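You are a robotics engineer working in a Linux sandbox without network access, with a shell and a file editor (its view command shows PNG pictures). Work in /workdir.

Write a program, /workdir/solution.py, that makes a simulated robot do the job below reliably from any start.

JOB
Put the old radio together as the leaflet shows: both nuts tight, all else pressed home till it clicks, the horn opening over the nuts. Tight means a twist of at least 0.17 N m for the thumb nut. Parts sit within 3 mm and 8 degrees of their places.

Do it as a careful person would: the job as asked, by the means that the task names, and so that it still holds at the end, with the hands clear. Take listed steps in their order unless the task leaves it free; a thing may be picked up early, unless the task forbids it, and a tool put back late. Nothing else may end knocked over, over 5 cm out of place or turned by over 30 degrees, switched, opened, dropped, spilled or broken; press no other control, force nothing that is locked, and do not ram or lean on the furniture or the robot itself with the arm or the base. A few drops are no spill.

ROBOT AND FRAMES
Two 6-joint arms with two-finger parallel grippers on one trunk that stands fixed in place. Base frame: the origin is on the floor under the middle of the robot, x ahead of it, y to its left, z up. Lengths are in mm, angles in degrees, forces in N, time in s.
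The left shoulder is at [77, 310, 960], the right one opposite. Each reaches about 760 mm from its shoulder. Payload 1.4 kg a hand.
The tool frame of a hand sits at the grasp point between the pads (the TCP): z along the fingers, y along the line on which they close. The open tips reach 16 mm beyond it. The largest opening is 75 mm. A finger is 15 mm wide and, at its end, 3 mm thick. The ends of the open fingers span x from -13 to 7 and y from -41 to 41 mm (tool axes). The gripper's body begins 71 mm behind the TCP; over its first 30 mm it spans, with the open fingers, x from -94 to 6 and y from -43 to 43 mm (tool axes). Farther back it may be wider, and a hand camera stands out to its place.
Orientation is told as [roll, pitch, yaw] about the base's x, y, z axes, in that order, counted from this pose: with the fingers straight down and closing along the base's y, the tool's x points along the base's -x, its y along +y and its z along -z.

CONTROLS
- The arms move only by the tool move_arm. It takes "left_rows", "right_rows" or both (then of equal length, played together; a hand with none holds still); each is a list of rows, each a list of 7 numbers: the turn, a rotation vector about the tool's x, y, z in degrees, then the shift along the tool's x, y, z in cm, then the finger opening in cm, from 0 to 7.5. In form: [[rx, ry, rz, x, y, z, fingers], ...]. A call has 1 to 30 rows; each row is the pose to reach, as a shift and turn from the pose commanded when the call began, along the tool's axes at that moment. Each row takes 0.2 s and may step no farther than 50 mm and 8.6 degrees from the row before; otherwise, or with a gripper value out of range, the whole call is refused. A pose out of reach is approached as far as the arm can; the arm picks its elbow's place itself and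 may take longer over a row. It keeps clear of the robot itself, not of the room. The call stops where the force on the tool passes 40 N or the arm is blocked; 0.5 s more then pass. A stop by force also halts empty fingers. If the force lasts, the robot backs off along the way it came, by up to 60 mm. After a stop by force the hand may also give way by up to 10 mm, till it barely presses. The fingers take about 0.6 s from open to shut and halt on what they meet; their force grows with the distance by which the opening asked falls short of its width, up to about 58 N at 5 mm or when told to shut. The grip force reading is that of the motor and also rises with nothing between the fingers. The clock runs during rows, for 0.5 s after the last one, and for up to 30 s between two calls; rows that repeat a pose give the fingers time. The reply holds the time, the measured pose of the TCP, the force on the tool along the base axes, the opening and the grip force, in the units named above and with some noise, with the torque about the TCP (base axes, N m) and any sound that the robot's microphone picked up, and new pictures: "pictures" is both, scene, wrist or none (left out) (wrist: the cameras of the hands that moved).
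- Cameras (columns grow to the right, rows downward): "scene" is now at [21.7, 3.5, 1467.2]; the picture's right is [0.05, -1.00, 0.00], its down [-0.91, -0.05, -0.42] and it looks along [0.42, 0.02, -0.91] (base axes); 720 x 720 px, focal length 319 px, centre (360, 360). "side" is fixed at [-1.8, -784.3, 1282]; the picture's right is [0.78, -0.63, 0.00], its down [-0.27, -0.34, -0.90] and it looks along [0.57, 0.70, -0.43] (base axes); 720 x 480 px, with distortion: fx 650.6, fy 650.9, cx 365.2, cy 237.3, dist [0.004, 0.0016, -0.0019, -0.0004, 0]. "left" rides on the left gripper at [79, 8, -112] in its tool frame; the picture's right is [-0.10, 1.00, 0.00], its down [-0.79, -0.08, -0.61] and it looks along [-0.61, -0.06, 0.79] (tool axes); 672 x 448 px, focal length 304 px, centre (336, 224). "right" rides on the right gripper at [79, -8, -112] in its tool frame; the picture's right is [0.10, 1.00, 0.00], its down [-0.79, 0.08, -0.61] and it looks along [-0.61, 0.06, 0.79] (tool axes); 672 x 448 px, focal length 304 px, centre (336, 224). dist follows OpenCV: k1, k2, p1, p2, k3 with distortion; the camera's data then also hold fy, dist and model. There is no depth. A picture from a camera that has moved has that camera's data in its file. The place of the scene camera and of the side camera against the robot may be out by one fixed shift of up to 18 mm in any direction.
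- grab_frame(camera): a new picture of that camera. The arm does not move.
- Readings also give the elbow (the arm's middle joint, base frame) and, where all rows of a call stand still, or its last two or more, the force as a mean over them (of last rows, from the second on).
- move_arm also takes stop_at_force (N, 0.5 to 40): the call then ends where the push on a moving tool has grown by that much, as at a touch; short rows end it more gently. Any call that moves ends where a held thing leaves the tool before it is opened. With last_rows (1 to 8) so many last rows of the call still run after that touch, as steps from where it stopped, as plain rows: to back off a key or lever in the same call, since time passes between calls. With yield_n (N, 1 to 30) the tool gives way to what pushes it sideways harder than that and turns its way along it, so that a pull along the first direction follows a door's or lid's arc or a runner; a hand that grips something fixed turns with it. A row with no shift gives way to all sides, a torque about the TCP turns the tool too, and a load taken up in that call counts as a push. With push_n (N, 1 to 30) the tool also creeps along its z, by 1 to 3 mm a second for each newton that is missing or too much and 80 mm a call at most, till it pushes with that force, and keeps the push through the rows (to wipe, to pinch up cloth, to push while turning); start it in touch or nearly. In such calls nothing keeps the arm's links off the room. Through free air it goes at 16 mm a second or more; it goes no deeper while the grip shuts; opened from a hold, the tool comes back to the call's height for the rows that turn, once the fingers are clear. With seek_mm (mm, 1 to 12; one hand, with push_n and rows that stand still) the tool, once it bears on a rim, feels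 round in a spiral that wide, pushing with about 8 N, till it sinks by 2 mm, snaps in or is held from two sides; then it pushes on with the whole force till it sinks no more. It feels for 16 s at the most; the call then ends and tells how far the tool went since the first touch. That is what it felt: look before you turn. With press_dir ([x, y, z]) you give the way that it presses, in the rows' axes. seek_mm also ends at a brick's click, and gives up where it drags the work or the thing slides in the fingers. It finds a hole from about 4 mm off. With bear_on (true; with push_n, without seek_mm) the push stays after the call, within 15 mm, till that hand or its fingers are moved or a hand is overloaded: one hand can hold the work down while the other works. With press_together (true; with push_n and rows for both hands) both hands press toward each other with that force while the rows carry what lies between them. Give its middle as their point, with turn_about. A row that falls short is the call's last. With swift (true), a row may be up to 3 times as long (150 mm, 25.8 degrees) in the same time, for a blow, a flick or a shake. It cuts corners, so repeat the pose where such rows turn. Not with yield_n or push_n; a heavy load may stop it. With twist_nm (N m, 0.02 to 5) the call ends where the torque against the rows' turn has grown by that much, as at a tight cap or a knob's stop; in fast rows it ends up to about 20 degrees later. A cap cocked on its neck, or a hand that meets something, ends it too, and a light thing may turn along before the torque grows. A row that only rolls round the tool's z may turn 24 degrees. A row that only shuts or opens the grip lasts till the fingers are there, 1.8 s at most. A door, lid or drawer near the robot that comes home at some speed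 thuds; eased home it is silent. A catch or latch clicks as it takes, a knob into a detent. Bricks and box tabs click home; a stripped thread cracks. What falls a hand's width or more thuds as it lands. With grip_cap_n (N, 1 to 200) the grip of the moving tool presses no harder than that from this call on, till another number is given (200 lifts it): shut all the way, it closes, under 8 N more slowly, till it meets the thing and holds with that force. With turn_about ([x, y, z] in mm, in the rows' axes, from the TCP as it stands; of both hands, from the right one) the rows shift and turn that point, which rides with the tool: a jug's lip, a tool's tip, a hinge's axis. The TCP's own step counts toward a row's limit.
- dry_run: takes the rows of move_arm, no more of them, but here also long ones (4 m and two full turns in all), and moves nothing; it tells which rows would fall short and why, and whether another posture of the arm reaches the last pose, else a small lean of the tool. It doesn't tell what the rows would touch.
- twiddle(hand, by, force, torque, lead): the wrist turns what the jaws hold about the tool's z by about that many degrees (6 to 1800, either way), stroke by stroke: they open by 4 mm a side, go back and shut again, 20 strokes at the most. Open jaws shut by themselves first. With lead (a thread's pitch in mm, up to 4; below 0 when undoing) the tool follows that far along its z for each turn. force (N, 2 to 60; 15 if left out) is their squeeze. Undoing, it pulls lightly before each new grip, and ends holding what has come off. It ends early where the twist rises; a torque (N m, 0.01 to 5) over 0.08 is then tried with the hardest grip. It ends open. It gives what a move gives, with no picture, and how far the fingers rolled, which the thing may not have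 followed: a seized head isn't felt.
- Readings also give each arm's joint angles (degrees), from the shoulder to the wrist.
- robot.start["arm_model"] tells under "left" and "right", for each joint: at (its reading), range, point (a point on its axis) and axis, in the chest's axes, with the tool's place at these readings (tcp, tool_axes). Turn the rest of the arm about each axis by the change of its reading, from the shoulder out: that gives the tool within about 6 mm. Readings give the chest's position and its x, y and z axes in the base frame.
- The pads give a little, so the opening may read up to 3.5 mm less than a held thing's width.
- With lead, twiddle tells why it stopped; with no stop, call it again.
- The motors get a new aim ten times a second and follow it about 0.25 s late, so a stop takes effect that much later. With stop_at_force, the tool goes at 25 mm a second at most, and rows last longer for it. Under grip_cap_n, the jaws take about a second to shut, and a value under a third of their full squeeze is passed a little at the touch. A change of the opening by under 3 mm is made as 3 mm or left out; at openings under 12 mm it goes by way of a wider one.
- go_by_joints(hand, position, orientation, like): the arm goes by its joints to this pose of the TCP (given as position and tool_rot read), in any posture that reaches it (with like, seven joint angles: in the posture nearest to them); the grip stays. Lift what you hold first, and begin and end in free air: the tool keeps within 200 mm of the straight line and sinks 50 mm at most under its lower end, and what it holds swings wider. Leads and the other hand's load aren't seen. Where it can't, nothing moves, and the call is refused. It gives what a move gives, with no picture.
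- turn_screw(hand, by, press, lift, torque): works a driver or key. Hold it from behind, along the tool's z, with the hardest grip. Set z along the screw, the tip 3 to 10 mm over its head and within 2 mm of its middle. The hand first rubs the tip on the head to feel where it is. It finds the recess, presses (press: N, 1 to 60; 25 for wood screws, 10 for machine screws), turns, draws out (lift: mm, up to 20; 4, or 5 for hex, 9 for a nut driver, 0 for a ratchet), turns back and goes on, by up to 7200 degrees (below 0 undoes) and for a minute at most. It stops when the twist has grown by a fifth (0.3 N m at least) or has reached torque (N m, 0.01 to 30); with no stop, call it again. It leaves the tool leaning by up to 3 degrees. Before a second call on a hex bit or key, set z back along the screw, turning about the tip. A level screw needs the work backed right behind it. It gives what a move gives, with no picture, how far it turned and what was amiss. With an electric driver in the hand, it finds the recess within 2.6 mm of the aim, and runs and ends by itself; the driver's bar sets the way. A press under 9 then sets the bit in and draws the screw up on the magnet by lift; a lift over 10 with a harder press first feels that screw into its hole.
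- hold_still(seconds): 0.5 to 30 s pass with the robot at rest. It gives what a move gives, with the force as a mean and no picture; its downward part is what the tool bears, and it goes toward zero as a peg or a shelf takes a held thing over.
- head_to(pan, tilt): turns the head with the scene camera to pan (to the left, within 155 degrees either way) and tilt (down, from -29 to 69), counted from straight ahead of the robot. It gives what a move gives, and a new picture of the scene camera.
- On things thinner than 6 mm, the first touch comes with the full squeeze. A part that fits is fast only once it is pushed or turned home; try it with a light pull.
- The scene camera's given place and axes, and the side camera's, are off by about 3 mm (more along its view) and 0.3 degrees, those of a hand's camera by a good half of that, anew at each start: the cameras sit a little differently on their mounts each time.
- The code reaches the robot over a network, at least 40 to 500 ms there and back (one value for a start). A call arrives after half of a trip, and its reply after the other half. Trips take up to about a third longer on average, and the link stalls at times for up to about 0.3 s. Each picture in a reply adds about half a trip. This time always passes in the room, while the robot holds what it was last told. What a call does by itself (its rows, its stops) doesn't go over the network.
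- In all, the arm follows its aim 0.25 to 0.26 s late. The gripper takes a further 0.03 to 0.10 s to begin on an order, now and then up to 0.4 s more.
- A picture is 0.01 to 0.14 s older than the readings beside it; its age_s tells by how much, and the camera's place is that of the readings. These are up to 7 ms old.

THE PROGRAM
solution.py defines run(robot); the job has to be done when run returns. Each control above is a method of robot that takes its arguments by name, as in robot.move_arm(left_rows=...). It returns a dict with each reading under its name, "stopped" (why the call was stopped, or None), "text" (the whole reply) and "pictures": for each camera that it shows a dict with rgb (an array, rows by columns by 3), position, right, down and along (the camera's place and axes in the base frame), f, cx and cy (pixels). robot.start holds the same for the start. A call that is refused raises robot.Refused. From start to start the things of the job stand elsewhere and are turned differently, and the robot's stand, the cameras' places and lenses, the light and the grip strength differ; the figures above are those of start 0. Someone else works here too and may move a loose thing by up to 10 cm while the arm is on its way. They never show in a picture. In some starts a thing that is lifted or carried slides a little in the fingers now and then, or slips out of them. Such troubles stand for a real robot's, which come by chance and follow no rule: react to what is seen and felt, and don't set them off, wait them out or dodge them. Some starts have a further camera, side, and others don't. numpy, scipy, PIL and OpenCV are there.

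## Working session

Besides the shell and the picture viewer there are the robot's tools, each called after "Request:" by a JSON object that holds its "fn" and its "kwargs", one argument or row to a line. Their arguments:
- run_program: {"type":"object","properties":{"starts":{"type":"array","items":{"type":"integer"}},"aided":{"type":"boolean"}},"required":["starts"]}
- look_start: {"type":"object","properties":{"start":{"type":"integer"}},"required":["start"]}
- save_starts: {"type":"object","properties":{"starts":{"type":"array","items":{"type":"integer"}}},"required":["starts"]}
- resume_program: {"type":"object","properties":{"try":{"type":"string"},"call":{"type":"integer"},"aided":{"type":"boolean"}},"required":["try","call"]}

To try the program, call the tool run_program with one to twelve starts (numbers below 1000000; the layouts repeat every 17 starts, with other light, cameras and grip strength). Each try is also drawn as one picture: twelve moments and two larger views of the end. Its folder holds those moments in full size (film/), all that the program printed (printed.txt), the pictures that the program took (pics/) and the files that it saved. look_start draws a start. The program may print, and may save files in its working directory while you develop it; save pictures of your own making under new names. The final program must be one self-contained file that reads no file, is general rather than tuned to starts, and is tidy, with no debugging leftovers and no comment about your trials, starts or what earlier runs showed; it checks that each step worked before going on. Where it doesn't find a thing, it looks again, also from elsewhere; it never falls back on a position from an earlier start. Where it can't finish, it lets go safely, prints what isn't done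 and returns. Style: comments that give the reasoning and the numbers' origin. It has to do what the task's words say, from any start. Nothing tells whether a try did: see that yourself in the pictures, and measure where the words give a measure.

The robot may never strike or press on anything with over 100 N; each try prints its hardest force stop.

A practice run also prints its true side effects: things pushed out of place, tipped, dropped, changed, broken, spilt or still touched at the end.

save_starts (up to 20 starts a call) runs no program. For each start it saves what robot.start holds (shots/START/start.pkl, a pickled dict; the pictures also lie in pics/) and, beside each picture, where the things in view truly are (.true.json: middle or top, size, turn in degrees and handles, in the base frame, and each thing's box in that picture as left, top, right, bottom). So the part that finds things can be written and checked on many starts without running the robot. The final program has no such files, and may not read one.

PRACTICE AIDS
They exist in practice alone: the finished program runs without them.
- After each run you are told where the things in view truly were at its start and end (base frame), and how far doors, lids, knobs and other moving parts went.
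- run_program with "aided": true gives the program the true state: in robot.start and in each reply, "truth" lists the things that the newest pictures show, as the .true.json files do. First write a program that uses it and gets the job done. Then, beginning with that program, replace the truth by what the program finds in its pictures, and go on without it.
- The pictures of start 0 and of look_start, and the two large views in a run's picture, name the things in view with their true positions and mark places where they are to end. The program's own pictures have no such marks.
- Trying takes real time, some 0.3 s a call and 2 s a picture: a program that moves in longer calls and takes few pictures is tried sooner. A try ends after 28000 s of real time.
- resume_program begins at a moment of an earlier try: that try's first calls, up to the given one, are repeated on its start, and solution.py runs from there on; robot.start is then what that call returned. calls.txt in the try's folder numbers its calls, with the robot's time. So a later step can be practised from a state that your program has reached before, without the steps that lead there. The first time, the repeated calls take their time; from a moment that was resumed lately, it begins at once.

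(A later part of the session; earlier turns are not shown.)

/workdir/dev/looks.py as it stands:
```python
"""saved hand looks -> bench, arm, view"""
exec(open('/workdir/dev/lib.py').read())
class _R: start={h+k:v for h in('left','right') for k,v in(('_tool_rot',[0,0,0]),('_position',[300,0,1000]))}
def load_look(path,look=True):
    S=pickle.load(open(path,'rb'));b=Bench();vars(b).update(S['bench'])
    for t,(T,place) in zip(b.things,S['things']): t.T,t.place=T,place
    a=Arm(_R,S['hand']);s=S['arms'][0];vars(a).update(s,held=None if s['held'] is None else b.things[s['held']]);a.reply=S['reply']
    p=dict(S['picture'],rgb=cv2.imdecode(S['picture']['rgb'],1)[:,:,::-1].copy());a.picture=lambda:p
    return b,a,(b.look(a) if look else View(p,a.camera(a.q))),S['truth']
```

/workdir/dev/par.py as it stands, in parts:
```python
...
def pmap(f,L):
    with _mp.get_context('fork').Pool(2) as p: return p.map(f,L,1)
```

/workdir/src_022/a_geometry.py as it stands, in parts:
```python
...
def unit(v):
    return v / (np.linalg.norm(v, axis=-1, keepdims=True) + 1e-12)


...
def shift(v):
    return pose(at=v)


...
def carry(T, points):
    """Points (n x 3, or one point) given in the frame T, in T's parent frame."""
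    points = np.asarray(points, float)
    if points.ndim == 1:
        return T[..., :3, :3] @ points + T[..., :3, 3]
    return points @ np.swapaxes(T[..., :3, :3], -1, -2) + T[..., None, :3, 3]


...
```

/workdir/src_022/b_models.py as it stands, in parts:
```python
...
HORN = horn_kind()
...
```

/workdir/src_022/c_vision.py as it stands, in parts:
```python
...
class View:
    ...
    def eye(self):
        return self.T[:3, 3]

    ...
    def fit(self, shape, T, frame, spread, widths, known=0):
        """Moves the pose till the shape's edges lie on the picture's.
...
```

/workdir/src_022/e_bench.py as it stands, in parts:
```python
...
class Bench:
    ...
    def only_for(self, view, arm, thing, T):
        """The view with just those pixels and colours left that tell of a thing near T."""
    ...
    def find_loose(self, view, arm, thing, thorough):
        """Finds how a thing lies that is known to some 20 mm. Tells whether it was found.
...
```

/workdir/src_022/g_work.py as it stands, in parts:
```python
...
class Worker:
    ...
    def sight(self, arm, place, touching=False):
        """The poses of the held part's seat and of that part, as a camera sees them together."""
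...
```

View /workdir/v/m1.jpg

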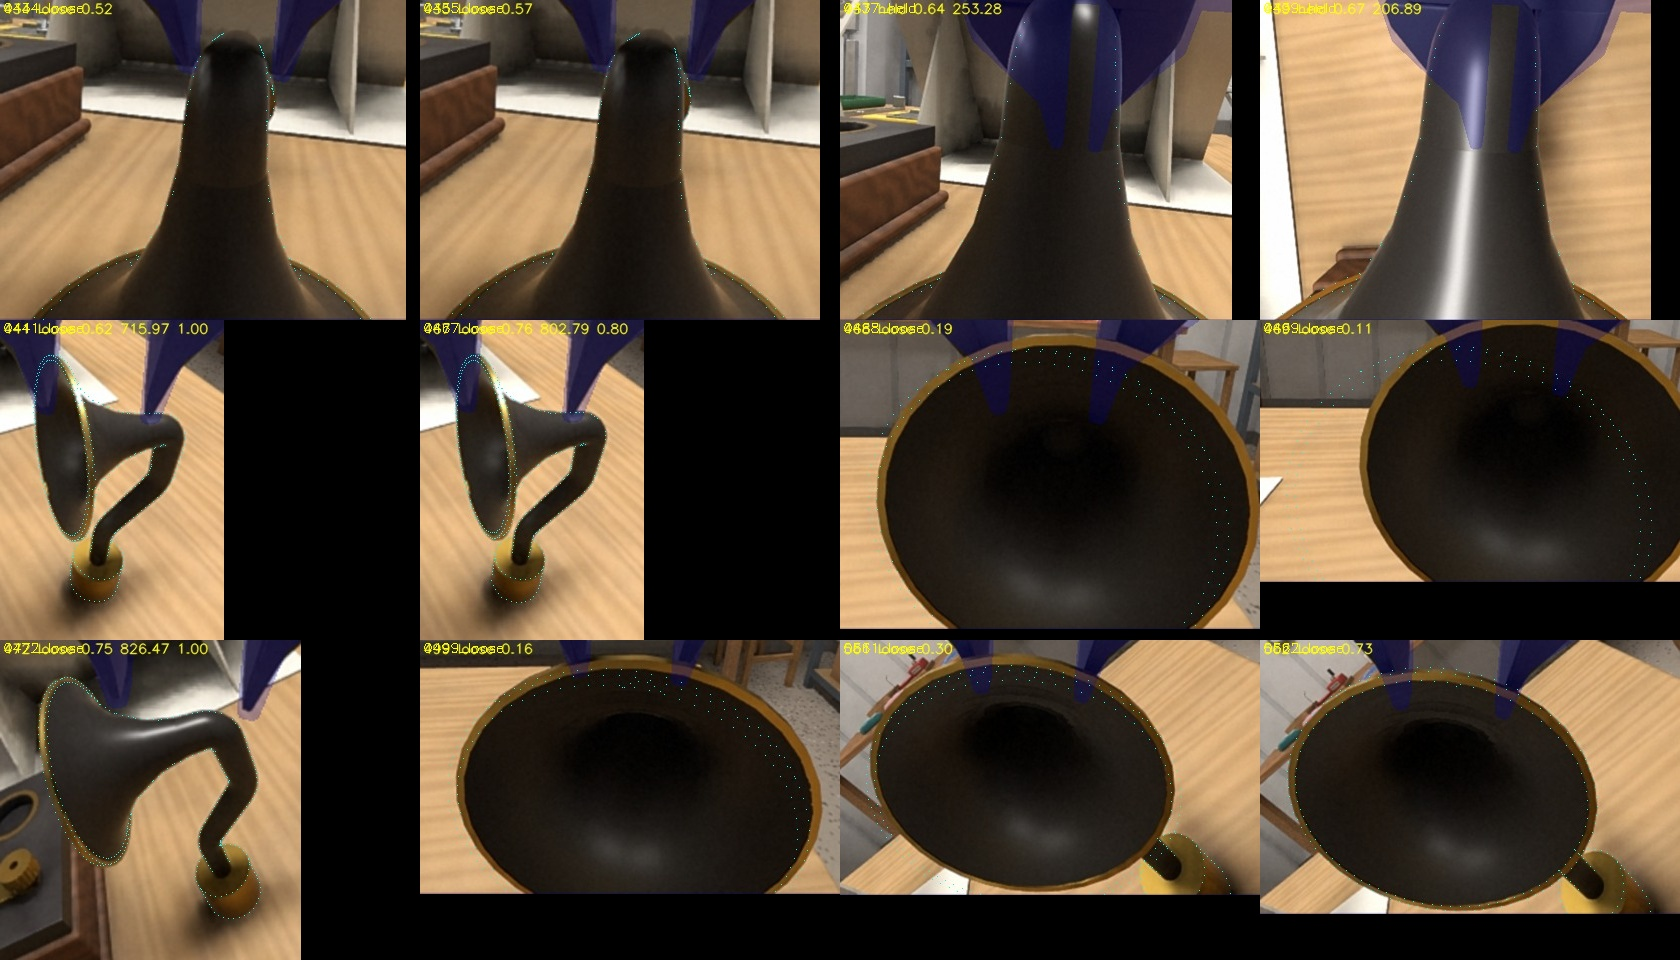

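```bash
cd /workdir; cat src/c_vision.py; cat dev/t30.py dev/par.py
```

```text
# ---------------------------------------------------------------------------------------------
# Seeing. A shape is first matched by its colours, then fitted by its edges.
# ---------------------------------------------------------------------------------------------

# log(red / green), log(green / blue) and log(brightness), each less the table's, so that a
# camera's cast and the light drop out. Mean and spread of the pixels of each material.
PALETTE = [
    (WOOD, 0.8, (0.00, 0.00, -0.02), (0.02, 0.03, 0.10)),
    (WOOD, 0.2, (0.02, 0.01, -0.40), (0.03, 0.04, 0.22)),
    (BRASS, 0.5, (0.01, 0.30, -0.28), (0.05, 0.14, 0.22)),
    (BRASS, 0.2, (0.16, 0.62, -0.78), (0.07, 0.17, 0.18)),
    (BRASS, 0.3, (-0.07, 0.18, 0.08), (0.05, 0.14, 0.20)),
    (BLACK, 0.5, (0.00, 0.00, -1.15), (0.08, 0.15, 0.38)),
    (BLACK, 0.5, (-0.14, -0.25, -0.90), (0.05, 0.08, 0.32)),
    (CHROME, 0.6, (-0.17, -0.27, -0.36), (0.04, 0.06, 0.38)),
    (CHROME, 0.4, (-0.04, -0.07, -0.55), (0.05, 0.08, 0.24)),
    (RED, 1.0, (0.55, -0.19, -0.40), (0.16, 0.08, 0.25)),
    (GREEN, 1.0, (-0.54, -0.01, -0.55), (0.13, 0.07, 0.30)),
    (BLUE, 1.0, (-0.41, -0.65, -0.45), (0.10, 0.11, 0.30)),
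    (BROWN, 0.5, (0.10, -0.08, -0.58), (0.05, 0.07, 0.18)),
    (BROWN, 0.5, (0.13, 0.16, -1.00), (0.07, 0.12, 0.30)),
    (CREAM, 0.65, (-0.13, -0.14, 0.13), (0.04, 0.05, 0.20)),
    (CREAM, 0.35, (-0.05, -0.03, -0.40), (0.03, 0.04, 0.20)),
    (WHITE, 1.0, (-0.20, -0.31, 0.30), (0.03, 0.05, 0.14)),
    (PANEL, 1.0, (-0.15, -0.29, -0.82), (0.04, 0.06, 0.34)),
    (PINE, 1.0, (-0.02, -0.01, 0.09), (0.02, 0.03, 0.06)),
]
# Glossy things partly take on the look of what they mirror: material, look, share.
GLOSS = [(BROWN, CHROME, 0.12), (BROWN, CREAM, 0.12), (BLACK, CHROME, 0.15), (RED, BROWN, 0.15),
         (CHROME, WHITE, 0.1)]


class View:
    """A picture, the pose of its camera (x right, y down, z ahead) and which pixels count."""

    def __init__(self, picture, T=None):
        if T is None:
            axes = np.array([picture[k] for k in ("right", "down", "along")]).T
            T = rigid(pose(axes, picture["position"]))
        self.T, self.f = T, picture["f"]
        self.centre = np.array([picture["cx"], picture["cy"]]) - 0.5
        self.rgb = cv2.GaussianBlur(picture["rgb"].astype(np.float32), (0, 0), 0.6)
        self.free = np.pad(np.ones(np.array(self.rgb.shape[:2]) - 2, np.uint8), 1)
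        self.wood = self.tone = self.evidence = None
        # How sharply the picture changes along x and along y, and the product of both, against
        # the sharpest change nearby. A change of hue counts double, as shading hardly alters it.
        grey = self.rgb.mean(2, keepdims=True)
        hues = np.dstack([grey, 1.15 * (self.rgb - grey)])
        along_y, along_x = np.gradient(hues, axis=(0, 1)) / (cv2.blur(grey, (7, 7))[..., None] + 20)
        ridges = np.stack([(along_x ** 2).sum(2), (along_y ** 2).sum(2), (along_x * along_y).sum(2)])
        self.ridges = ridges / (cv2.dilate(ridges[0] + ridges[1], np.ones((5, 5))) + 0.035 ** 2)

    @property
    def eye(self):
        return self.T[:3, 3]

    def project(self, points):
        p = carry(inv(self.T), points)
        return p[..., :2] / np.maximum(p[..., 2:], 20) * self.f + self.centre, p[..., 2]

    def ray(self, pixels):
        flat = (np.asarray(pixels) - self.centre) / self.f
        return unit(np.concatenate([flat, np.ones(flat.shape[:-1] + (1,))], -1) @ self.T[:3, :3].T)

    def on_level(self, pixels, z):
        ray = self.ray(pixels)
        return self.eye + ray * (z - self.eye[2]) / np.minimum(ray[..., 2:], -1e-3)

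    def at(self, image, pixels):
        """The image's values at these pixels, zero outside of it."""
        u, v = np.round(pixels).astype(int).T
        inside = (u >= 0) & (v >= 0) & (u < image.shape[1]) & (v < image.shape[0])
        return (image[v * inside, u * inside].T * inside).T

    def hide_hull(self, points, margin):
        pixels, depth = self.project(points)
        if depth.max() > 20:
            hull = cv2.convexHull(np.round(np.clip(pixels, -5000, 5000)).astype(np.int32))
            cv2.fillConvexPoly(self.free, hull, 0)
            cv2.polylines(self.free, [hull], True, 0, 2 * margin + 1)

    def hide_balls(self, centres, radii):
        for pixel, depth, radius in zip(*self.project(centres), radii):
            if depth > 20:
                cv2.circle(self.free, tuple(map(int, pixel)), int(radius * self.f / depth) + 2, 0, -1)

    def covered(self, shape, points, margin, before=np.inf):
        """The pixels that a thing's points cover, up to the depth `before`, with a margin in mm."""
        pixels, depth = self.project(points)
        some = (depth > 20) & (depth < before) & (self.at(self.free + 1, pixels) > 0)
        covered = np.zeros_like(self.free)
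        if some.any():
            covered[tuple(np.round(pixels[some]).astype(int).T[::-1])] = 1
            scale = self.f / max(np.median(depth[some]), 60)
            size = 2 * int(round((margin + 0.5 * shape.fine) * scale)) + 1
            covered = cv2.dilate(covered, np.ones((size, size)))
        return covered > 0

    def hide(self, shape, points, margin, before=np.inf):
        self.free[self.covered(shape, points, margin, before)] = 0

    def hide_sunk(self, shape, T, level, margin):
        """Hides what of a thing lies below a level, as in its socket."""
        facing = ((carry(inv(T), self.eye) - shape.points) * shape.normals).sum(1) > 0
        points = carry(T, shape.points[facing])
        self.hide(shape, points[points[:, 2] < level], margin)

    def read_colours(self, table_points, wood=None, usual=True):
        """Weighs for each pixel and material how much better it fits than the picture's mix.

        Only the `usual` pixels are asked for that mix and for the table's colour. That colour is
        read at `table_points`; where too few of them show, `wood` stands for it.
        """
        r, g, b = np.log(self.rgb + 8).transpose(2, 0, 1)
        tone = np.dstack([r - g, g - b, np.log(self.rgb.mean(2) + 8)])
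        (pixels, depth), usual = self.project(table_points), self.free * usual > 0
        seen = self.at(tone, pixels[(depth > 20) & self.at(usual, pixels)])
        if len(seen) >= 60 or wood is None:
            # Shadows and most things are darker than the table.
            wood = np.median(seen[seen[:, 2] >= np.percentile(seen[:, 2], 35)], 0)
        self.wood, self.tone = wood, tone - wood
        fits = np.zeros((PINE + 1,) + self.free.shape, np.float32)
        for colour, share, mean, spread in PALETTE:
            off = (((self.tone - np.float32(mean)) / np.float32(spread)) ** 2).sum(2)
            # Student's t with five degrees of freedom forgives glints and mixed pixels.
            fits[colour] += (1 + off / 5) ** -4 * float(share / np.prod(spread))
        for colour, look, share in GLOSS:
            fits[colour] += share * fits[look]
        fits += 0.05
        some = fits[:, ::4, ::4][:, usual[::4, ::4]]
        mix = np.maximum((some / some.sum(0)).sum(1) / (some.shape[1] + 1), 0.04)
        self.evidence = np.log(0.15 + 0.85 * fits / np.tensordot(mix / mix.sum(), fits, 1))

    def cover(self, shape, T, step):
        """The pixels, `step` apart, that the shape covers, the material at each and its point."""
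        rays = unit(shape.points - carry(inv(T), self.eye))
        facing = (rays * shape.normals).sum(1)
        front, points = np.flatnonzero(facing < 0), carry(T, shape.points)
        pixels, depth = self.project(points[front])
        order = np.argsort(depth)
        cells = np.round(pixels[order] / step).astype(int)
        first = np.unique(cells @ [1, 100000], return_index=True)[1]
        # Where chrome mirrors what lies below it, its colour tells nothing.
        mirrored = (rays - 2 * facing[:, None] * shape.normals) @ T[2, :3]
        first = first[((shape.colours != CHROME) | (mirrored > -0.04))[front[order[first]]]]
        return cells[first] * step, shape.colours[front[order[first]]], points[front[order[first]]]

    def match(self, shape, poses, reach, grain=None):
        """The best of the poses, each also slid in the picture by up to `reach` mm.

        Gives the pose, the slide in pixels, the sum of the evidence and the agreeing share.
        """
        middle = carry(poses[0], shape.middle)
        scale = self.f / max(self.project(middle)[1], 60)
        step = int(max(1, round(scale * (grain or shape.radius / 20))))
        n = int(np.ceil(reach * scale / step))
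        covers = [self.cover(shape, T, step) for T in poses]
        pixels = np.vstack([c[0] for c in covers])
        size = np.array(self.free.shape[::-1])
        low = np.clip(pixels.min(0), -n * step, size) - n * step
        high = np.clip(pixels.max(0), 0, size + n * step) + n * step
        u, v = [np.arange(a, max(b, a + 2 * n * step) + 1, step) for a, b in zip(low, high)]
        inside = np.outer((v >= 0) & (v < size[1]), (u >= 0) & (u < size[0]))
        rows, columns = np.ix_(np.clip(v, 0, size[1] - 1), np.clip(u, 0, size[0] - 1))
        evidence = self.evidence[:, rows, columns] * (self.free[rows, columns] * inside)
        windows = sliding_window_view(evidence, (2 * n + 1, 2 * n + 1), (1, 2))
        # Of equally good slides the shortest is wanted.
        slides = np.stack(np.meshgrid(*[np.arange(-n, n + 1)] * 2), -1)
        toll = 0.02 * np.linalg.norm(slides, axis=2)
        best = (poses[0], np.zeros(2), -np.inf, 0.0)
        for T, (pixels, colours, _) in zip(poses, covers):
            cells = (pixels - low) // step - n
            some = ((cells >= 0) & (cells < windows.shape[2:0:-1])).all(1)
            each = windows[colours[some], cells[some, 1], cells[some, 0]]
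            sums = each.sum(0) - toll
            k = np.unravel_index(sums.argmax(), sums.shape)
            if sums[k] * step ** 2 > best[2]:
                each = each[:, k[0], k[1]]
                share = (each > 0).sum() / max((each != 0).sum(), 0.4 * len(pixels))
                best = (T, slides[k] * step, sums[k] * step ** 2, share)
        return best

    def slid(self, shape, T, slide, how):
        """The pose moved by `slide` pixels: on its "level", "across" the view, or "swung"."""
        middle = carry(T, shape.middle)
        pixel = self.project(middle)[0]
        if how == "level":
            return shift(self.on_level(pixel + slide, middle[2]) - self.on_level(pixel, middle[2])) @ T
        swung = swing(self.ray(pixel), self.ray(pixel + slide), self.eye)
        return swung @ T if how == "swung" else shift(carry(swung, middle) - middle) @ T

    def weigh(self, shape, T, moves):
        """How well colours and edges bear out the shape after each of these small moves from T."""
        scale = self.f / max(self.project(carry(T, shape.middle))[1], 60)
        step = max(1, scale * shape.radius / 16, 1.5 * scale * shape.fine)
        _, colours, inside = self.cover(shape, T, step)
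        outline, normals = shape.edges(carry(inv(T), self.eye))
        nx, ny = unit((normals @ T[:3, :3].T @ self.T[:3, :3])[:, :2]).T

        def spots(points):
            p = (inv(self.T) @ moves)[:, :3] @ np.r_[points.T, np.ones((1, len(points)))]
            u, v = (p[:, :2] / np.maximum(p[:, 2:], 20) * self.f).transpose(1, 0, 2)
            u, v = [np.clip(a + c + 0.5, 0, size - 1).astype(int)
                    for a, c, size in zip((u, v), self.centre, self.free.shape[::-1])]
            return v, u, self.free[v, u]

        v, u, free = spots(inside)
        colour = (self.evidence[colours, v, u] * free).sum(1) * (step / scale) ** 2
        v, u, free = spots(carry(T, outline))
        xx, yy, xy = self.ridges[:, v, u]
        across = xx * nx ** 2 + yy * ny ** 2 + 2 * xy * nx * ny
        edge = (np.maximum(3 * across - 2 * (xx + yy), 0) * free).sum(1) * 2 * shape.fine
        # 25 square mm of colour or 3 mm of edge count as one piece of evidence.
        return colour / 25 + edge / 3

    def hunt(self, shape, T, frame, spread, others=()):
        """The pose near T that this view and any others bear out best, and its score; `spread`
        as in fit().

        Moves are drawn at random, each lot round the best tenth of the last.
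        """
        random, spread = np.random.default_rng(0), np.array(spread, float)
        sixes, now = random.normal(0, 1.3, (900, 6)), pose()
        for lot in range(7):
            moves = frame @ shift(sixes[:, 3:] * spread[3:]) @ turn(sixes[:, :3] * spread[:3]) @ inv(frame)
            scores = sum(view.weigh(shape, now @ T, moves @ inv(now)) for view in (self, *others))
            scores -= 0.5 * (sixes ** 2).sum(1)
            order = np.argsort(-scores)
            best, now = sixes[order[:30]], moves[order[0]]
            mixes = random.normal(0, 1.25 / np.sqrt(30), (270, 30))
            sixes = np.vstack([best, best[:8].mean(0) + mixes @ (best - best.mean(0))])
        return now @ T, scores.max()

    def fit(self, shape, T, frame, spread, widths, known=0):
        """Moves the pose till the shape's edges lie on the picture's.

        spread: how unsure the pose is about (degrees) and along (mm) the axes of `frame`.
        known:  the weight matrix of another picture that the pose has been fitted to already.
        widths: how far off, in pixels, an edge is sought in each round.
        Gives the pose, the share of the visible edge that was found, and the weight matrix that
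        the picture lends to these six moves.
        """
        total, prior = np.zeros(6), np.diag(1 / np.array(spread, float) ** 2) + known
        for width in widths:
            points, normals = shape.edges(carry(inv(T), self.eye))
            points, normals = carry(T, points), normals @ T[:3, :3].T
            pixels, depth = self.project(points)
            seen = (depth > 40) & (self.at(self.free, pixels) > 0)
            if seen.sum() < 12:
                return T, 0.0, np.zeros((6, 6))
            points, normals, pixels, depth = points[seen], normals[seen], pixels[seen], depth[seen]
            across = (normals @ self.T[:3, :3])[:, :2]
            steps = np.arange(-3 * width - 0.5, 3 * width + 0.6, 0.5)
            # Nearer than the fingertips, the shape's own errors outgrow a pixel.
            coarse = np.maximum(140 / depth, 1)
            probes = pixels[:, None] + steps[:, None] * (unit(across) * coarse[:, None])[:, None]
            rgb = cv2.remap(self.rgb, probes.astype(np.float32), None, cv2.INTER_LINEAR,
                            borderMode=cv2.BORDER_REPLICATE)
            change = rgb[:, 2:] - rgb[:, :-2]
            grey = change.mean(2, keepdims=True)
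            # A change of hue counts double, as shading and glints hardly alter it.
            sharp = grey[..., 0] ** 2 + 4 * ((change - grey) ** 2).mean(2)
            sharp /= (rgb.mean((1, 2))[:, None] + 20) ** 2
            pull = (sharp / (sharp.max(1, keepdims=True) + 0.03 ** 2)) ** 2
            pull *= np.exp(-0.5 * (steps[1:-1] / width) ** 2)
            off, found = (pull @ steps[1:-1]) / (pull.sum(1) + 1e-9), pull.max(1)
            slopes = normals * (self.f / depth / np.linalg.norm(across, axis=1))[:, None]
            slopes = slopes @ frame[:3, :3]
            slopes = np.c_[np.radians(np.cross(carry(inv(frame), points), slopes)), slopes]
            # Errors along an edge go together, so all points count as 40 at most, each good to
            # 0.3 px in the picture and to 0.2 mm in the shape.
            weights = found * min(1, 40 / (found.sum() + 1e-9)) / (0.3 ** 2 + (0.2 * self.f / depth) ** 2)
            weight = slopes.T @ (slopes * weights[:, None])
            move = np.linalg.solve(weight + prior, slopes.T @ (weights * off * coarse) - prior @ total)
            total += move
            T = rigid(frame @ shift(move[3:]) @ turn(move[:3]) @ inv(frame) @ T)
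        # A few points of edge fit anywhere.
        return T, np.sum((found > 0.4) & (np.abs(off) < 0.7)) / max(len(off), 30), weight
"""re-runs confirm / find_loose on saved looks"""
import os;os.environ['OMP_NUM_THREADS']='1';os.environ['OPENBLAS_NUM_THREADS']='1'
exec(open('/workdir/dev/looks.py').read());from par import pmap
import re
mode=sys.argv[1];jobs=[]
for d in sorted(glob.glob('runs/01[68]_*')):
    L=open(d+'/log.txt').read().split('\n');step=None
    for i,l in enumerate(L):
        w=l.split()
        if len(w)>2 and w[1]=='STEP': step=int(w[2])
        if len(w)>2 and w[1]=='look' and ' loose ' in L[i+1]:
            p=[x for x in L[:i] if 'STOPPED' not in x][-1].split()
            if p[1]=='PLAN' and mode=='confirm': jobs.append((d,' '.join(p[2:p.index('grip')-1]),step,int(w[2]),L[i+1].split()[3]))
            if p[1]!='PLAN' and mode=='loose': jobs.append((d,PARTS[step].name,step,int(w[2]),''))
def one(j):
    d,name,step,look,f0=j
    b,a,v,truth=load_look('%s/looks/%04d.pkl'%(d,look))
    ts=[t for t in b.things if t.kind.name==name and t.T is not None]
    if not ts: return
    t=min(ts,key=lambda t:np.linalg.norm(t.middle-carry(a.tool(),55*Z))) if mode=='confirm' else b.things[step]
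    if t.T is None: return
    R=[];globals()['TRACE']=lambda *x:R.append(x)
    T0=t.T;t0=time.time()
    if mode=='confirm':
        ok=b.confirm(v,a,t);txt=' '.join('%.2f'%r[4] for r in R)
    else:
        for o in b.neighbours(t,45): b.find_loose(v,a,o,False)
        R.clear();ok=b.find_loose(v,a,t,True);txt='n%d '%len(R)+' '.join('%s%.2f/%d'%('*'*(r[3] is t.T),r[4],r[5]*r[6]) for r in R if r[3] is t.T or r is R[0])
    m=t.middle;tr=[x for x in truth or [] if name.split()[-1] in x['name']]
    tr=min(tr,key=lambda x:np.linalg.norm(x['centre']-m)) if tr else None
    im=overlay(R[0][1],[(t.kind.shape,t.T)],size=(230,180),flip=True).copy();cv2.putText(im,'%s %d %s'%(d[5:8]+d[14:],look,ok),(2,12),0,.45,(255,255,0))
    return '%s %4d %-12s %s %s | %s | move %s %4.1f deg z %s | %s %.1fs'%(d[5:8]+d[14:],look,name,f0,'ok' if ok else 'NO',txt,m-carry(T0,t.kind.shape.middle),angle(t.T[:3,2],T0[:3,2]),np.round(t.T[2,2],2),(m-tr['centre'],tr['tilt']) if tr else '',time.time()-t0),im,(not ok or angle(t.T[:3,2],T0[:3,2])>(2.5 if mode=='confirm' else 8) or (mode=='confirm' and np.linalg.norm(m-carry(T0,t.kind.shape.middle))>6))
np.set_printoptions(precision=1)
if os.environ.get("ONLY"): jobs=[j for j in jobs if re.search(os.environ["ONLY"],"%s %s"%j[:2])]
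R=[r for r in pmap(one,jobs) if r]
print(len(R))
for r in R:
    if r[2] or len(sys.argv)>2: print(r[0])
tile([r[1] for r in R if r[2]][:36],6)
import multiprocessing as _mp
def pmap(f,L):
    with _mp.get_context('fork').Pool(2) as p: return p.map(f,L,1)
```

```bash
cd /workdir; cat > dev/t40.py <<'EOF'
"""horn inspections: how far the free fit's lowest point lies from the table"""
import os;os.environ['OMP_NUM_THREADS']='1';os.environ['OPENBLAS_NUM_THREADS']='1'
exec(open('/workdir/dev/looks.py').read());from par import pmap
jobs=[]
for d in sorted(glob.glob('runs/02[0-3]_*')+glob.glob('runs/019_*')):
    L=open(d+'/log.txt').read().split('\n');step=None
    for i,l in enumerate(L):
        w=l.split()
        if len(w)>2 and w[1]=='STEP': step=int(w[2])
        if len(w)>2 and w[1]=='look' and ' loose ' in L[i+1] and step==11:
            p=[x for x in L[:i] if 'STOPPED' not in x][-1].split()
            if p[1]!='PLAN': jobs.append((d,int(w[2])))
def one(j):
    d,look=j
    b,a,v,truth=load_look('%s/looks/%04d.pkl'%(d,look))
    t=b.things[11]
    if t.T is None: return
    if not b.find_loose(v,a,t,True): return
    T=t.T;S=HORN.shape
    vv=b.only_for(v,a,t,T)
    T2,f,_=vv.fit(S,T,shift(t.middle),(3,3,3,10,10,10),(2,2,1.5,1.5,1,1,1,1,0.8,0.8))
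    tr=[x for x in truth or [] if 'horn' in x['name']]
    m=carry(T2,S.middle);sight=unit(m-v.eye)
    low=carry(T2,S.points)[:,2].min()-b.table
    return '%s %4d up %.2f found %.2f low %.1f (used %.1f) dist %.0f sight z %.2f -> scale %.3f %s'%(d[5:],look,T[2,2],f,low,carry(T,S.points)[:,2].min()-b.table,np.linalg.norm(m-v.eye),sight[2],(v.eye[2]-b.table)/(v.eye[2]-b.table-low),tr[0]['size'] if tr else '')
for r in pmap(one,jobs):
    if r: print(r)
EOF
python dev/t40.py
```

```text
019_start34  636 up 0.00 found 0.70 low -2.4 (used -0.1) dist 349 sight z -0.94 -> scale 0.994 [110.0, 98.0, 202.0]
019_start34  649 up 0.01 found 0.74 low -3.3 (used -0.9) dist 347 sight z -0.93 -> scale 0.991 [110.0, 98.0, 202.0]
019_start34  664 up 1.00 found 0.63 low -10.3 (used -9.6) dist 363 sight z -0.71 -> scale 0.971 [110.0, 98.0, 202.0]
019_start35  630 up 1.00 found 0.73 low -8.8 (used -8.2) dist 335 sight z -0.73 -> scale 0.975 [110.0, 98.0, 202.0]
019_start35  694 up 1.00 found 0.67 low 49.8 (used 51.4) dist 309 sight z -0.71 -> scale 1.154 [110.0, 98.0, 202.0]
019_start35  734 up 1.00 found 0.72 low 48.4 (used 51.2) dist 319 sight z -0.71 -> scale 1.147 [110.0, 98.0, 202.0]
019_start35  769 up 1.00 found 0.65 low -5.9 (used -5.5) dist 337 sight z -0.72 -> scale 0.983 [110.0, 98.0, 202.0]
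019_start36  806 up -0.01 found 0.60 low -14.7 (used -6.7) dist 356 sight z -0.92 -> scale 0.961 [110.0, 98.0, 202.0]
019_start37  802 up 1.00 found 0.71 low -6.1 (used -3.2) dist 313 sight z -0.72 -> scale 0.982 [110.0, 98.0, 202.0]
019_start37  841 up 1.00 found 0.68 low 46.4 (used 51.9) dist 329 sight z -0.71 -> scale 1.138 [110.0, 98.0, 202.0]
019_start37  876 up 1.00 found 0.63 low -5.9 (used -2.6) dist 318 sight z -0.74 -> scale 0.983 [110.0, 98.0, 202.0]
019_start37  919 up 1.00 found 0.66 low 47.5 (used 51.7) dist 361 sight z -0.72 -> scale 1.131 [110.0, 98.0, 202.0]
020_start35   36 up 1.00 found 0.68 low -5.3 (used -2.6) dist 313 sight z -0.73 -> scale 0.984 [110.0, 98.0, 202.0]
020_start35  133 up 1.00 found 0.65 low 49.4 (used 52.0) dist 346 sight z -0.71 -> scale 1.142 [110.0, 98.0, 202.0]
020_start35  162 up 0.12 found 0.78 low -16.3 (used -13.0) dist 510 sight z -0.65 -> scale 0.955 [110.0, 98.0, 202.0]
020_start37   36 up 1.00 found 0.81 low -5.7 (used -2.3) dist 347 sight z -0.72 -> scale 0.984 [110.0, 98.0, 202.0]
020_start37  134 up 1.00 found 0.70 low 49.3 (used 51.7) dist 341 sight z -0.72 -> scale 1.141 [110.0, 98.0, 202.0]
020_start37  231 up 1.00 found 0.70 low 48.6 (used 51.6) dist 340 sight z -0.69 -> scale 1.144 [110.0, 98.0, 202.0]
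020_start39   36 up 1.00 found 0.75 low -2.9 (used -1.4) dist 317 sight z -0.71 -> scale 0.991 [110.0, 98.0, 202.0]
020_start39  133 up 1.00 found 0.65 low 49.6 (used 52.1) dist 352 sight z -0.70 -> scale 1.142 [110.0, 98.0, 202.0]
020_start39  230 up 1.00 found 0.69 low 49.8 (used 52.4) dist 354 sight z -0.71 -> scale 1.140 [110.0, 98.0, 202.0]
020_start43   36 up 1.00 found 0.72 low -1.9 (used -0.9) dist 356 sight z -0.72 -> scale 0.995 [110.0, 98.0, 202.0]
020_start43  133 up 1.00 found 0.71 low 51.7 (used 52.7) dist 358 sight z -0.71 -> scale 1.144 [110.0, 98.0, 202.0]
020_start43  234 up 1.00 found 0.71 low 50.1 (used 51.8) dist 338 sight z -0.72 -> scale 1.145 [110.0, 98.0, 202.0]
021_start35  133 up 1.00 found 0.67 low -5.6 (used -2.7) dist 314 sight z -0.74 -> scale 0.983 [110.0, 98.0, 202.0]
021_start35  275 up 1.00 found 0.79 low -5.8 (used -6.4) dist 344 sight z -0.71 -> scale 0.983 [110.0, 98.0, 202.0]
021_start37  112 up 1.00 found 0.73 low -5.6 (used -5.8) dist 351 sight z -0.74 -> scale 0.984 [110.0, 98.0, 202.0]
021_start39  103 up 1.00 found 0.71 low -3.3 (used -1.8) dist 338 sight z -0.68 -> scale 0.990 [110.0, 98.0, 202.0]
021_start39  113 up 0.25 found 0.81 low -5.7 (used -3.5) dist 320 sight z -0.71 -> scale 0.979 [110.0, 98.0, 202.0]
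021_start39  127 up 1.00 found 0.81 low -6.9 (used -1.8) dist 326 sight z -0.70 -> scale 0.979 [110.0, 98.0, 202.0]
021_start43  125 up 1.00 found 0.68 low -3.6 (used -1.3) dist 358 sight z -0.71 -> scale 0.990 [110.0, 98.0, 202.0]
022_start37   36 up 1.00 found 0.66 low -5.5 (used -2.3) dist 313 sight z -0.74 -> scale 0.983 [110.0, 98.0, 202.0]
022_start37   74 up 1.00 found 0.76 low 49.7 (used 51.8) dist 319 sight z -0.69 -> scale 1.154 [110.0, 98.0, 202.0]
022_start38   36 up 0.01 found 0.81 low -4.8 (used -2.7) dist 331 sight z -0.92 -> scale 0.987 [110.0, 98.0, 202.0]
022_start38   51 up 1.00 found 0.75 low -4.4 (used -2.4) dist 353 sight z -0.71 -> scale 0.987 [110.0, 98.0, 202.0]
022_start39   36 up 1.00 found 0.74 low -2.6 (used -1.3) dist 318 sight z -0.71 -> scale 0.992 [110.0, 98.0, 202.0]
022_start39   70 up 1.00 found 0.66 low 50.7 (used 51.7) dist 336 sight z -0.72 -> scale 1.147 [110.0, 98.0, 202.0]
022_start40   36 up 1.00 found 0.77 low -4.0 (used -1.3) dist 354 sight z -0.72 -> scale 0.989 [110.0, 98.0, 202.0]
022_start40   92 up 1.00 found 0.74 low 49.6 (used 52.3) dist 323 sight z -0.71 -> scale 1.149 [110.0, 98.0, 202.0]
023_start44  649 up 0.03 found 0.76 low -6.4 (used -6.6) dist 314 sight z -0.93 -> scale 0.981 [110.0, 98.0, 202.0]
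023_start44  663 up 1.00 found 0.76 low -4.1 (used -2.7) dist 331 sight z -0.70 -> scale 0.988 [110.0, 98.0, 202.0]
023_start45  781 up 0.25 found 0.66 low -8.9 (used -3.0) dist 325 sight z -0.90 -> scale 0.974 [110.0, 98.0, 202.0]
023_start45  796 up 1.00 found 0.77 low -3.8 (used -2.6) dist 343 sight z -0.72 -> scale 0.989 [110.0, 98.0, 202.0]
023_start46  634 up 0.01 found 0.85 low -4.9 (used -3.6) dist 327 sight z -0.93 -> scale 0.986 [110.0, 98.0, 202.0]
023_start46  649 up 1.00 found 0.72 low -6.3 (used -1.1) dist 335 sight z -0.70 -> scale 0.981 [110.0, 98.0, 202.0]
023_start46  656 up 1.00 found 0.75 low -4.9 (used -6.2) dist 325 sight z -0.70 -> scale 0.985 [110.0, 98.0, 202.0]
023_start46  662 up 1.00 found 0.72 low -6.6 (used -7.1) dist 347 sight z -0.72 -> scale 0.981 [110.0, 98.0, 202.0]
023_start46  668 up 1.00 found 0.77 low -5.0 (used -5.8) dist 334 sight z -0.72 -> scale 0.985 [110.0, 98.0, 202.0]
023_start46  701 up 1.00 found 0.76 low 50.4 (used 51.7) dist 323 sight z -0.69 -> scale 1.155 [110.0, 98.0, 202.0]
023_start47  819 up -0.02 found 0.63 low -13.0 (used -5.3) dist 356 sight z -0.92 -> scale 0.965 [110.0, 98.0, 202.0]
023_start47  834 up 1.00 found 0.75 low -7.0 (used -7.3) dist 315 sight z -0.71 -> scale 0.979 [110.0, 98.0, 202.0]
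```

```bash
cd /workdir; sed -n 100,280p src/a_geometry.py; cat dev/lib.py
```

```text
class Shape:
    """A union of lathed solids, blocks and pipes.

    skin:    surface points with their colours.
    hoops:   circles on curved faces (centre, axis, radius, radial and axial part of the
             normal), from which the outline for any viewpoint follows.
    creases: points on edges (point, tangent, the normals on either side, and whether it shows
             from everywhere; a gentle bend shows only as part of the outline).
    """

    def __init__(self, fine=1.0):
        self.fine = fine
        self.skin, self.hoops, self.creases, self.solids = [], [], [], []

    def _circle(self, T, r, z, step):
        a = np.linspace(0, 2 * np.pi, max(8, int(2 * np.pi * r / step)), endpoint=False)
        out = np.c_[np.cos(a), np.sin(a), 0 * a] @ T[:3, :3].T
        return T[:3, 3] + z * T[:3, 2] + r * out, out

    def _paint(self, points, colour):
        self.skin.append(np.c_[points, np.full(len(points), colour)])

    def _crease(self, T, r, z, one=(0, 1), other=(0, 1), sharp=True):
        points, out = self._circle(T, r, z, 2 * self.fine)
        normals = [n[0] * out + n[1] * T[:3, 2] for n in (one, other)]
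        self.creases.append(np.column_stack([points, np.cross(T[:3, 2], out), *normals,
                                             np.full(len(points), sharp)]))

    def ring(self, centre, inner, outer, colour):
        """A ring painted on a level face."""
        for skin in self.skin:
            r = np.linalg.norm(skin[:, :3] - centre, axis=1)
            skin[(inner <= r) & (r <= outer), 3] = colour
        for r in (inner, outer):
            if r:
                self._crease(shift(centre), r, 0)
        return self

    def lathe(self, profile, T=pose()):
        """profile: (radius, height, colour of the face that begins there), anticlockwise."""
        corners = np.array([p[:2] for p in profile], float)
        sides = np.roll(corners, -1, 0) - corners
        normals = unit(np.c_[sides[:, 1], -sides[:, 0]])
        for i, (corner, side, normal) in enumerate(zip(corners, sides, normals)):
            if corner[0] == 0 and side[0] == 0:
                continue
            n = int(np.ceil(np.linalg.norm(side) / self.fine))
            for k, (r, z) in enumerate(corner + (np.arange(n)[:, None] + 0.5) / n * side):
                self._paint(self._circle(T, r, z, self.fine)[0], profile[i][2])
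                if normal[0] > 0.05 and k % 2 == 0:
                    self.hoops.append([np.r_[T[:3, 3] + z * T[:3, 2], T[:3, 2], r, normal]])
            before, colour = normals[i - 1], profile[i][2]
            bend = before[0] * normal[1] - before[1] * normal[0]
            # In chrome the mirror image jumps even at a gentle bend.
            sharp = bend > 0.8 or colour != profile[i - 1][2] or colour == CHROME
            if corner[0] > 0 and (sharp or bend > 0):
                self._crease(T, *corner, before, normal, sharp)

        def distance(points):
            p = carry(inv(T), points)
            p = np.c_[np.hypot(p[:, 0], p[:, 1]), p[:, 2]]
            near, inside = np.full(len(p), np.inf), np.zeros(len(p), bool)
            for corner, side in zip(corners, sides):
                if corner[0] == 0 and side[0] == 0:
                    continue
                d = p - corner
                along = np.clip(d @ side / (side @ side), 0, 1)
                near = np.minimum(near, np.hypot(*(d - along[:, None] * side).T))
                if side[1]:
                    share = d[:, 1] / side[1]
                    level = (d[:, 1] >= 0) != (d[:, 1] >= side[1])
                    inside ^= level & (d[:, 0] < share * side[0])
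            return np.where(inside, -near, near)

        self.solids.append(distance)
        return self

    def block(self, low, high, colour, rounded=0.0, edged=True):
        low, high = np.array(low, float), np.array(high, float)
        for k, side in itertools.product(range(3), (low, high)):
            self._paint(grid(*[[side[i]] if i == k else spaced(low[i], high[i], self.fine)
                               for i in range(3)]), colour)
        low, high = low + rounded, high - rounded
        for k, a, b in itertools.product(range(3), (-1, 1), (-1, 1)):
            tangent, one, other = np.roll(np.eye(3), -k, 0) * [[1], [a], [b]]
            half = (high - low) / 2
            points = (low + high) / 2 + (one + other) * half
            points = points + spaced(-half[k], half[k], 2 * self.fine)[:, None] * tangent
            store, rest = ((self.hoops, np.r_[tangent, rounded, 1, 0]) if rounded
                           else (self.creases, np.r_[tangent, one, other, 1]))
            if edged:
                store.append(np.c_[points, np.tile(rest, (len(points), 1))])

        def distance(points):
            d = np.maximum(low - points, points - high)
            return np.linalg.norm(np.maximum(d, 0), axis=1) + np.minimum(d.max(1), 0) - rounded

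        self.solids.append(distance)
        return self

    def pipe(self, knots, colour):
        """knots: (x, y, z, radius) along its middle line."""
        knots, balls = np.array(knots, float), []
        for a, b in zip(knots, knots[1:]):
            length, axis = np.linalg.norm(b[:3] - a[:3]), unit(b[:3] - a[:3])
            for k, along in enumerate(spaced(0, length, self.fine)):
                ball = a + (b - a) * along / length
                self._paint(self._circle(shift(ball[:3]) @ swing(Z, axis), ball[3], 0,
                                         self.fine)[0], colour)
                if k % 2 == 0:
                    balls.append(ball)
                    self.hoops.append([np.r_[ball[:3], axis, ball[3], 1, (a[3] - b[3]) / length]])

        def distance(points):
            near = np.full(len(points), np.inf)
            for ball in balls:
                near = np.minimum(near, np.linalg.norm(points - ball[:3], axis=1) - ball[3])
            return near

        self.solids.append(distance)
        return self

    def done(self):
        skin = np.vstack(self.skin)
        skin = skin[self.distance(skin[:, :3]) > -0.3]
        self.points, self.colours = skin[:, :3], skin[:, 3].astype(int)
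        self.normals = unit(np.stack([self.distance(self.points + d) - self.distance(self.points - d)
                                      for d in 0.2 * np.eye(3)], 1))
        self.hoops = np.vstack(self.hoops or [np.zeros((0, 9))])
        self.creases = np.vstack(self.creases or [np.zeros((0, 13))])
        self.low, self.high = self.points.min(0), self.points.max(0)
        self.middle = (self.low + self.high) / 2
        self.radius = np.linalg.norm(self.points - self.middle, axis=1).max()
        cells = np.floor(self.points / (6 * self.fine))
        self.sparse = self.points[np.unique(cells, axis=0, return_index=True)[1]]
        self.table = None
        return self

    def distance(self, points):
        return np.min([solid(points) for solid in self.solids], 0)

    def quick_distance(self, points):
        """The same from a table that reaches 24 mm round the shape; farther out a lower bound."""
        step, origin = 1.5 * self.fine, self.low - 24
        if self.table is None:
            axes = [np.arange(a, b + 24 + step, step) for a, b in zip(origin, self.high)]
            cells = np.stack(np.meshgrid(*axes, indexing="ij"), -1)
            self.table = self.distance(cells.reshape(-1, 3)).reshape(cells.shape[:3])
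        index = (points - origin) / step
        inside = np.clip(index, 0, np.array(self.table.shape) - 1)
        near = ndimage.map_coordinates(self.table, inside.T, order=1)
        beyond = np.linalg.norm(index - inside, axis=1) * step
        return np.where(beyond > 0, np.hypot(near, beyond), near)

    def sunk(self, other, T):
        """The share of another shape, at the pose T in this one's frame, that lies within it."""
        return np.mean(self.quick_distance(carry(T, other.sparse)) < 0)

    def edges(self, eye):
        """The edge points seen from `eye`, each with the normal of its plane through the eye."""
        centre, axis, (r, radial, axial) = self.hoops[:, :3], self.hoops[:, 3:6], self.hoops[:, 6:].T
        up = ((eye - centre) * axis).sum(1)
        level = eye - centre - up[:, None] * axis
        cos = (r - axial * up / radial) / (np.linalg.norm(level, axis=1) + 1e-9)
        some, sin = np.abs(cos) < 1, np.sqrt(np.clip(1 - cos ** 2, 0, 1))
        points, normals = [], []
        for side in (-1, 1):
            out = cos[:, None] * unit(level) + side * sin[:, None] * np.cross(axis, unit(level))
            points.append((centre + r[:, None] * out)[some])
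            normals.append((radial[:, None] * out + axial[:, None] * axis)[some])
        point, tangent, one, other = np.split(self.creases[:, :12], 4, 1)
        ray = unit(eye - point)
        faces = ((ray * one).sum(1) > 0.03).astype(int) + ((ray * other).sum(1) > 0.03)
        shown = (faces == 1) | (faces == 2) & (self.creases[:, 12] > 0)
        points.append(point[shown])
        normals.append(np.cross(tangent, ray)[shown])
        points, normals = np.vstack(points), np.vstack(normals)
        depths = np.r_[0, 1.5 + np.linspace(0, 1, 12 * round(self.fine) ** 2) ** 2 * 1.6 * self.radius]
        rays = points[:, None] + depths[:, None] * unit(eye - points)[:, None]
        seen = self.quick_distance(rays.reshape(-1, 3)).reshape(len(points), -1).min(1) > -0.45
        return points[seen], normals[seen]
import sys,glob,pickle,time,os
sys.path.insert(0,'/workdir/dev')
def TRACE(*a): pass
for _f in sorted(glob.glob('/workdir/src/[a-y]_*.py')): exec(compile(open(_f).read(),_f,'exec'))
np.set_printoptions(precision=2,suppress=True,linewidth=170)
def loadlog(d):
    L=pickle.load(open(d+'/log.pkl','rb'))
    for e in L:
        for c,p in e['pics'].items(): p['path']=d+'/'+p['file']
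    return L
def withrgb(p): return dict(p,rgb=cv2.imread(p['path'])[:,:,::-1].copy())
def tile(ims,cols,out='/workdir/v/a.png'):
    H=max(i.shape[0] for i in ims);W=max(i.shape[1] for i in ims)
    ims=[cv2.copyMakeBorder(np.ascontiguousarray(i),0,H-i.shape[0],0,W-i.shape[1],0) for i in ims]
    while len(ims)%cols: ims.append(ims[0]*0)
    cv2.imwrite(out,np.vstack([np.hstack(ims[i:i+cols]) for i in range(0,len(ims),cols)])[:,:,::-1])
def overlay(view,items,pad=12,size=(400,300),flip=False,rgb=None):
    im=np.clip(view.rgb,0,255).astype(np.uint8) if rgb is None else rgb
    im=im.copy();im[view.free==0]=im[view.free==0]*.75+(0,0,30)
    U=[view.project(carry(T,s.edges(carry(inv(T),view.eye))[0]))[0] for s,T in items];uv=np.vstack(U)
    lo=np.clip(uv.min(0)-pad,0,np.array(im.shape[1::-1])-20).astype(int);hi=np.maximum(uv.max(0)+pad,lo+20).astype(int);im=im[lo[1]:hi[1],lo[0]:hi[0]]
    k=min(size[0]/im.shape[1],size[1]/im.shape[0]);im=cv2.resize(im,None,fx=k,fy=k,interpolation=cv2.INTER_CUBIC)
    for a in np.round((uv-lo+.5)*k-.5).astype(int):
        if 0<=a[0]<im.shape[1] and 0<=a[1]<im.shape[0]: im[a[1]:a[1]+1+(k>3),a[0]:a[0]+1+(k>3)]=(0,255,255)
    return im[::-1,::-1] if flip else im
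def scenes():
    for d in sorted(glob.glob('/workdir/runs/00[467]_*')):
        L=loadlog(d)
        if len(L)>3: yield d,withrgb(L[3]['pics']['scene']),L[0]['truth']
KINDS=PARTS+[HOLDER]
def truth_poses(truth):
    """cabinet pose and the part poses (in the order of KINDS) from a full truth list"""
    c=truth[0];cab=shift(np.array(c['centre'])+[0,0,25])@turn(Z,c['yaw']+90);out=[]
    assert len(truth)==14
    for k,t in zip(KINDS,truth[1:]):
        n=t['name'];y=t['yaw'];tilt=t['tilt']
        R={'brass link':turn(Z,y),'radio valve':turn(Z,y+90)@turn(X,-tilt),'tuning coil':turn(Z,y)@turn(Y,tilt),'speaker horn':turn(Z,y-90)@turn(Y,tilt),'coil holder':turn(Z,y+90)}.get(n,pose())
        out.append(shift(t['centre'])@R@shift(-k.shape.middle))
    return cab,out
```

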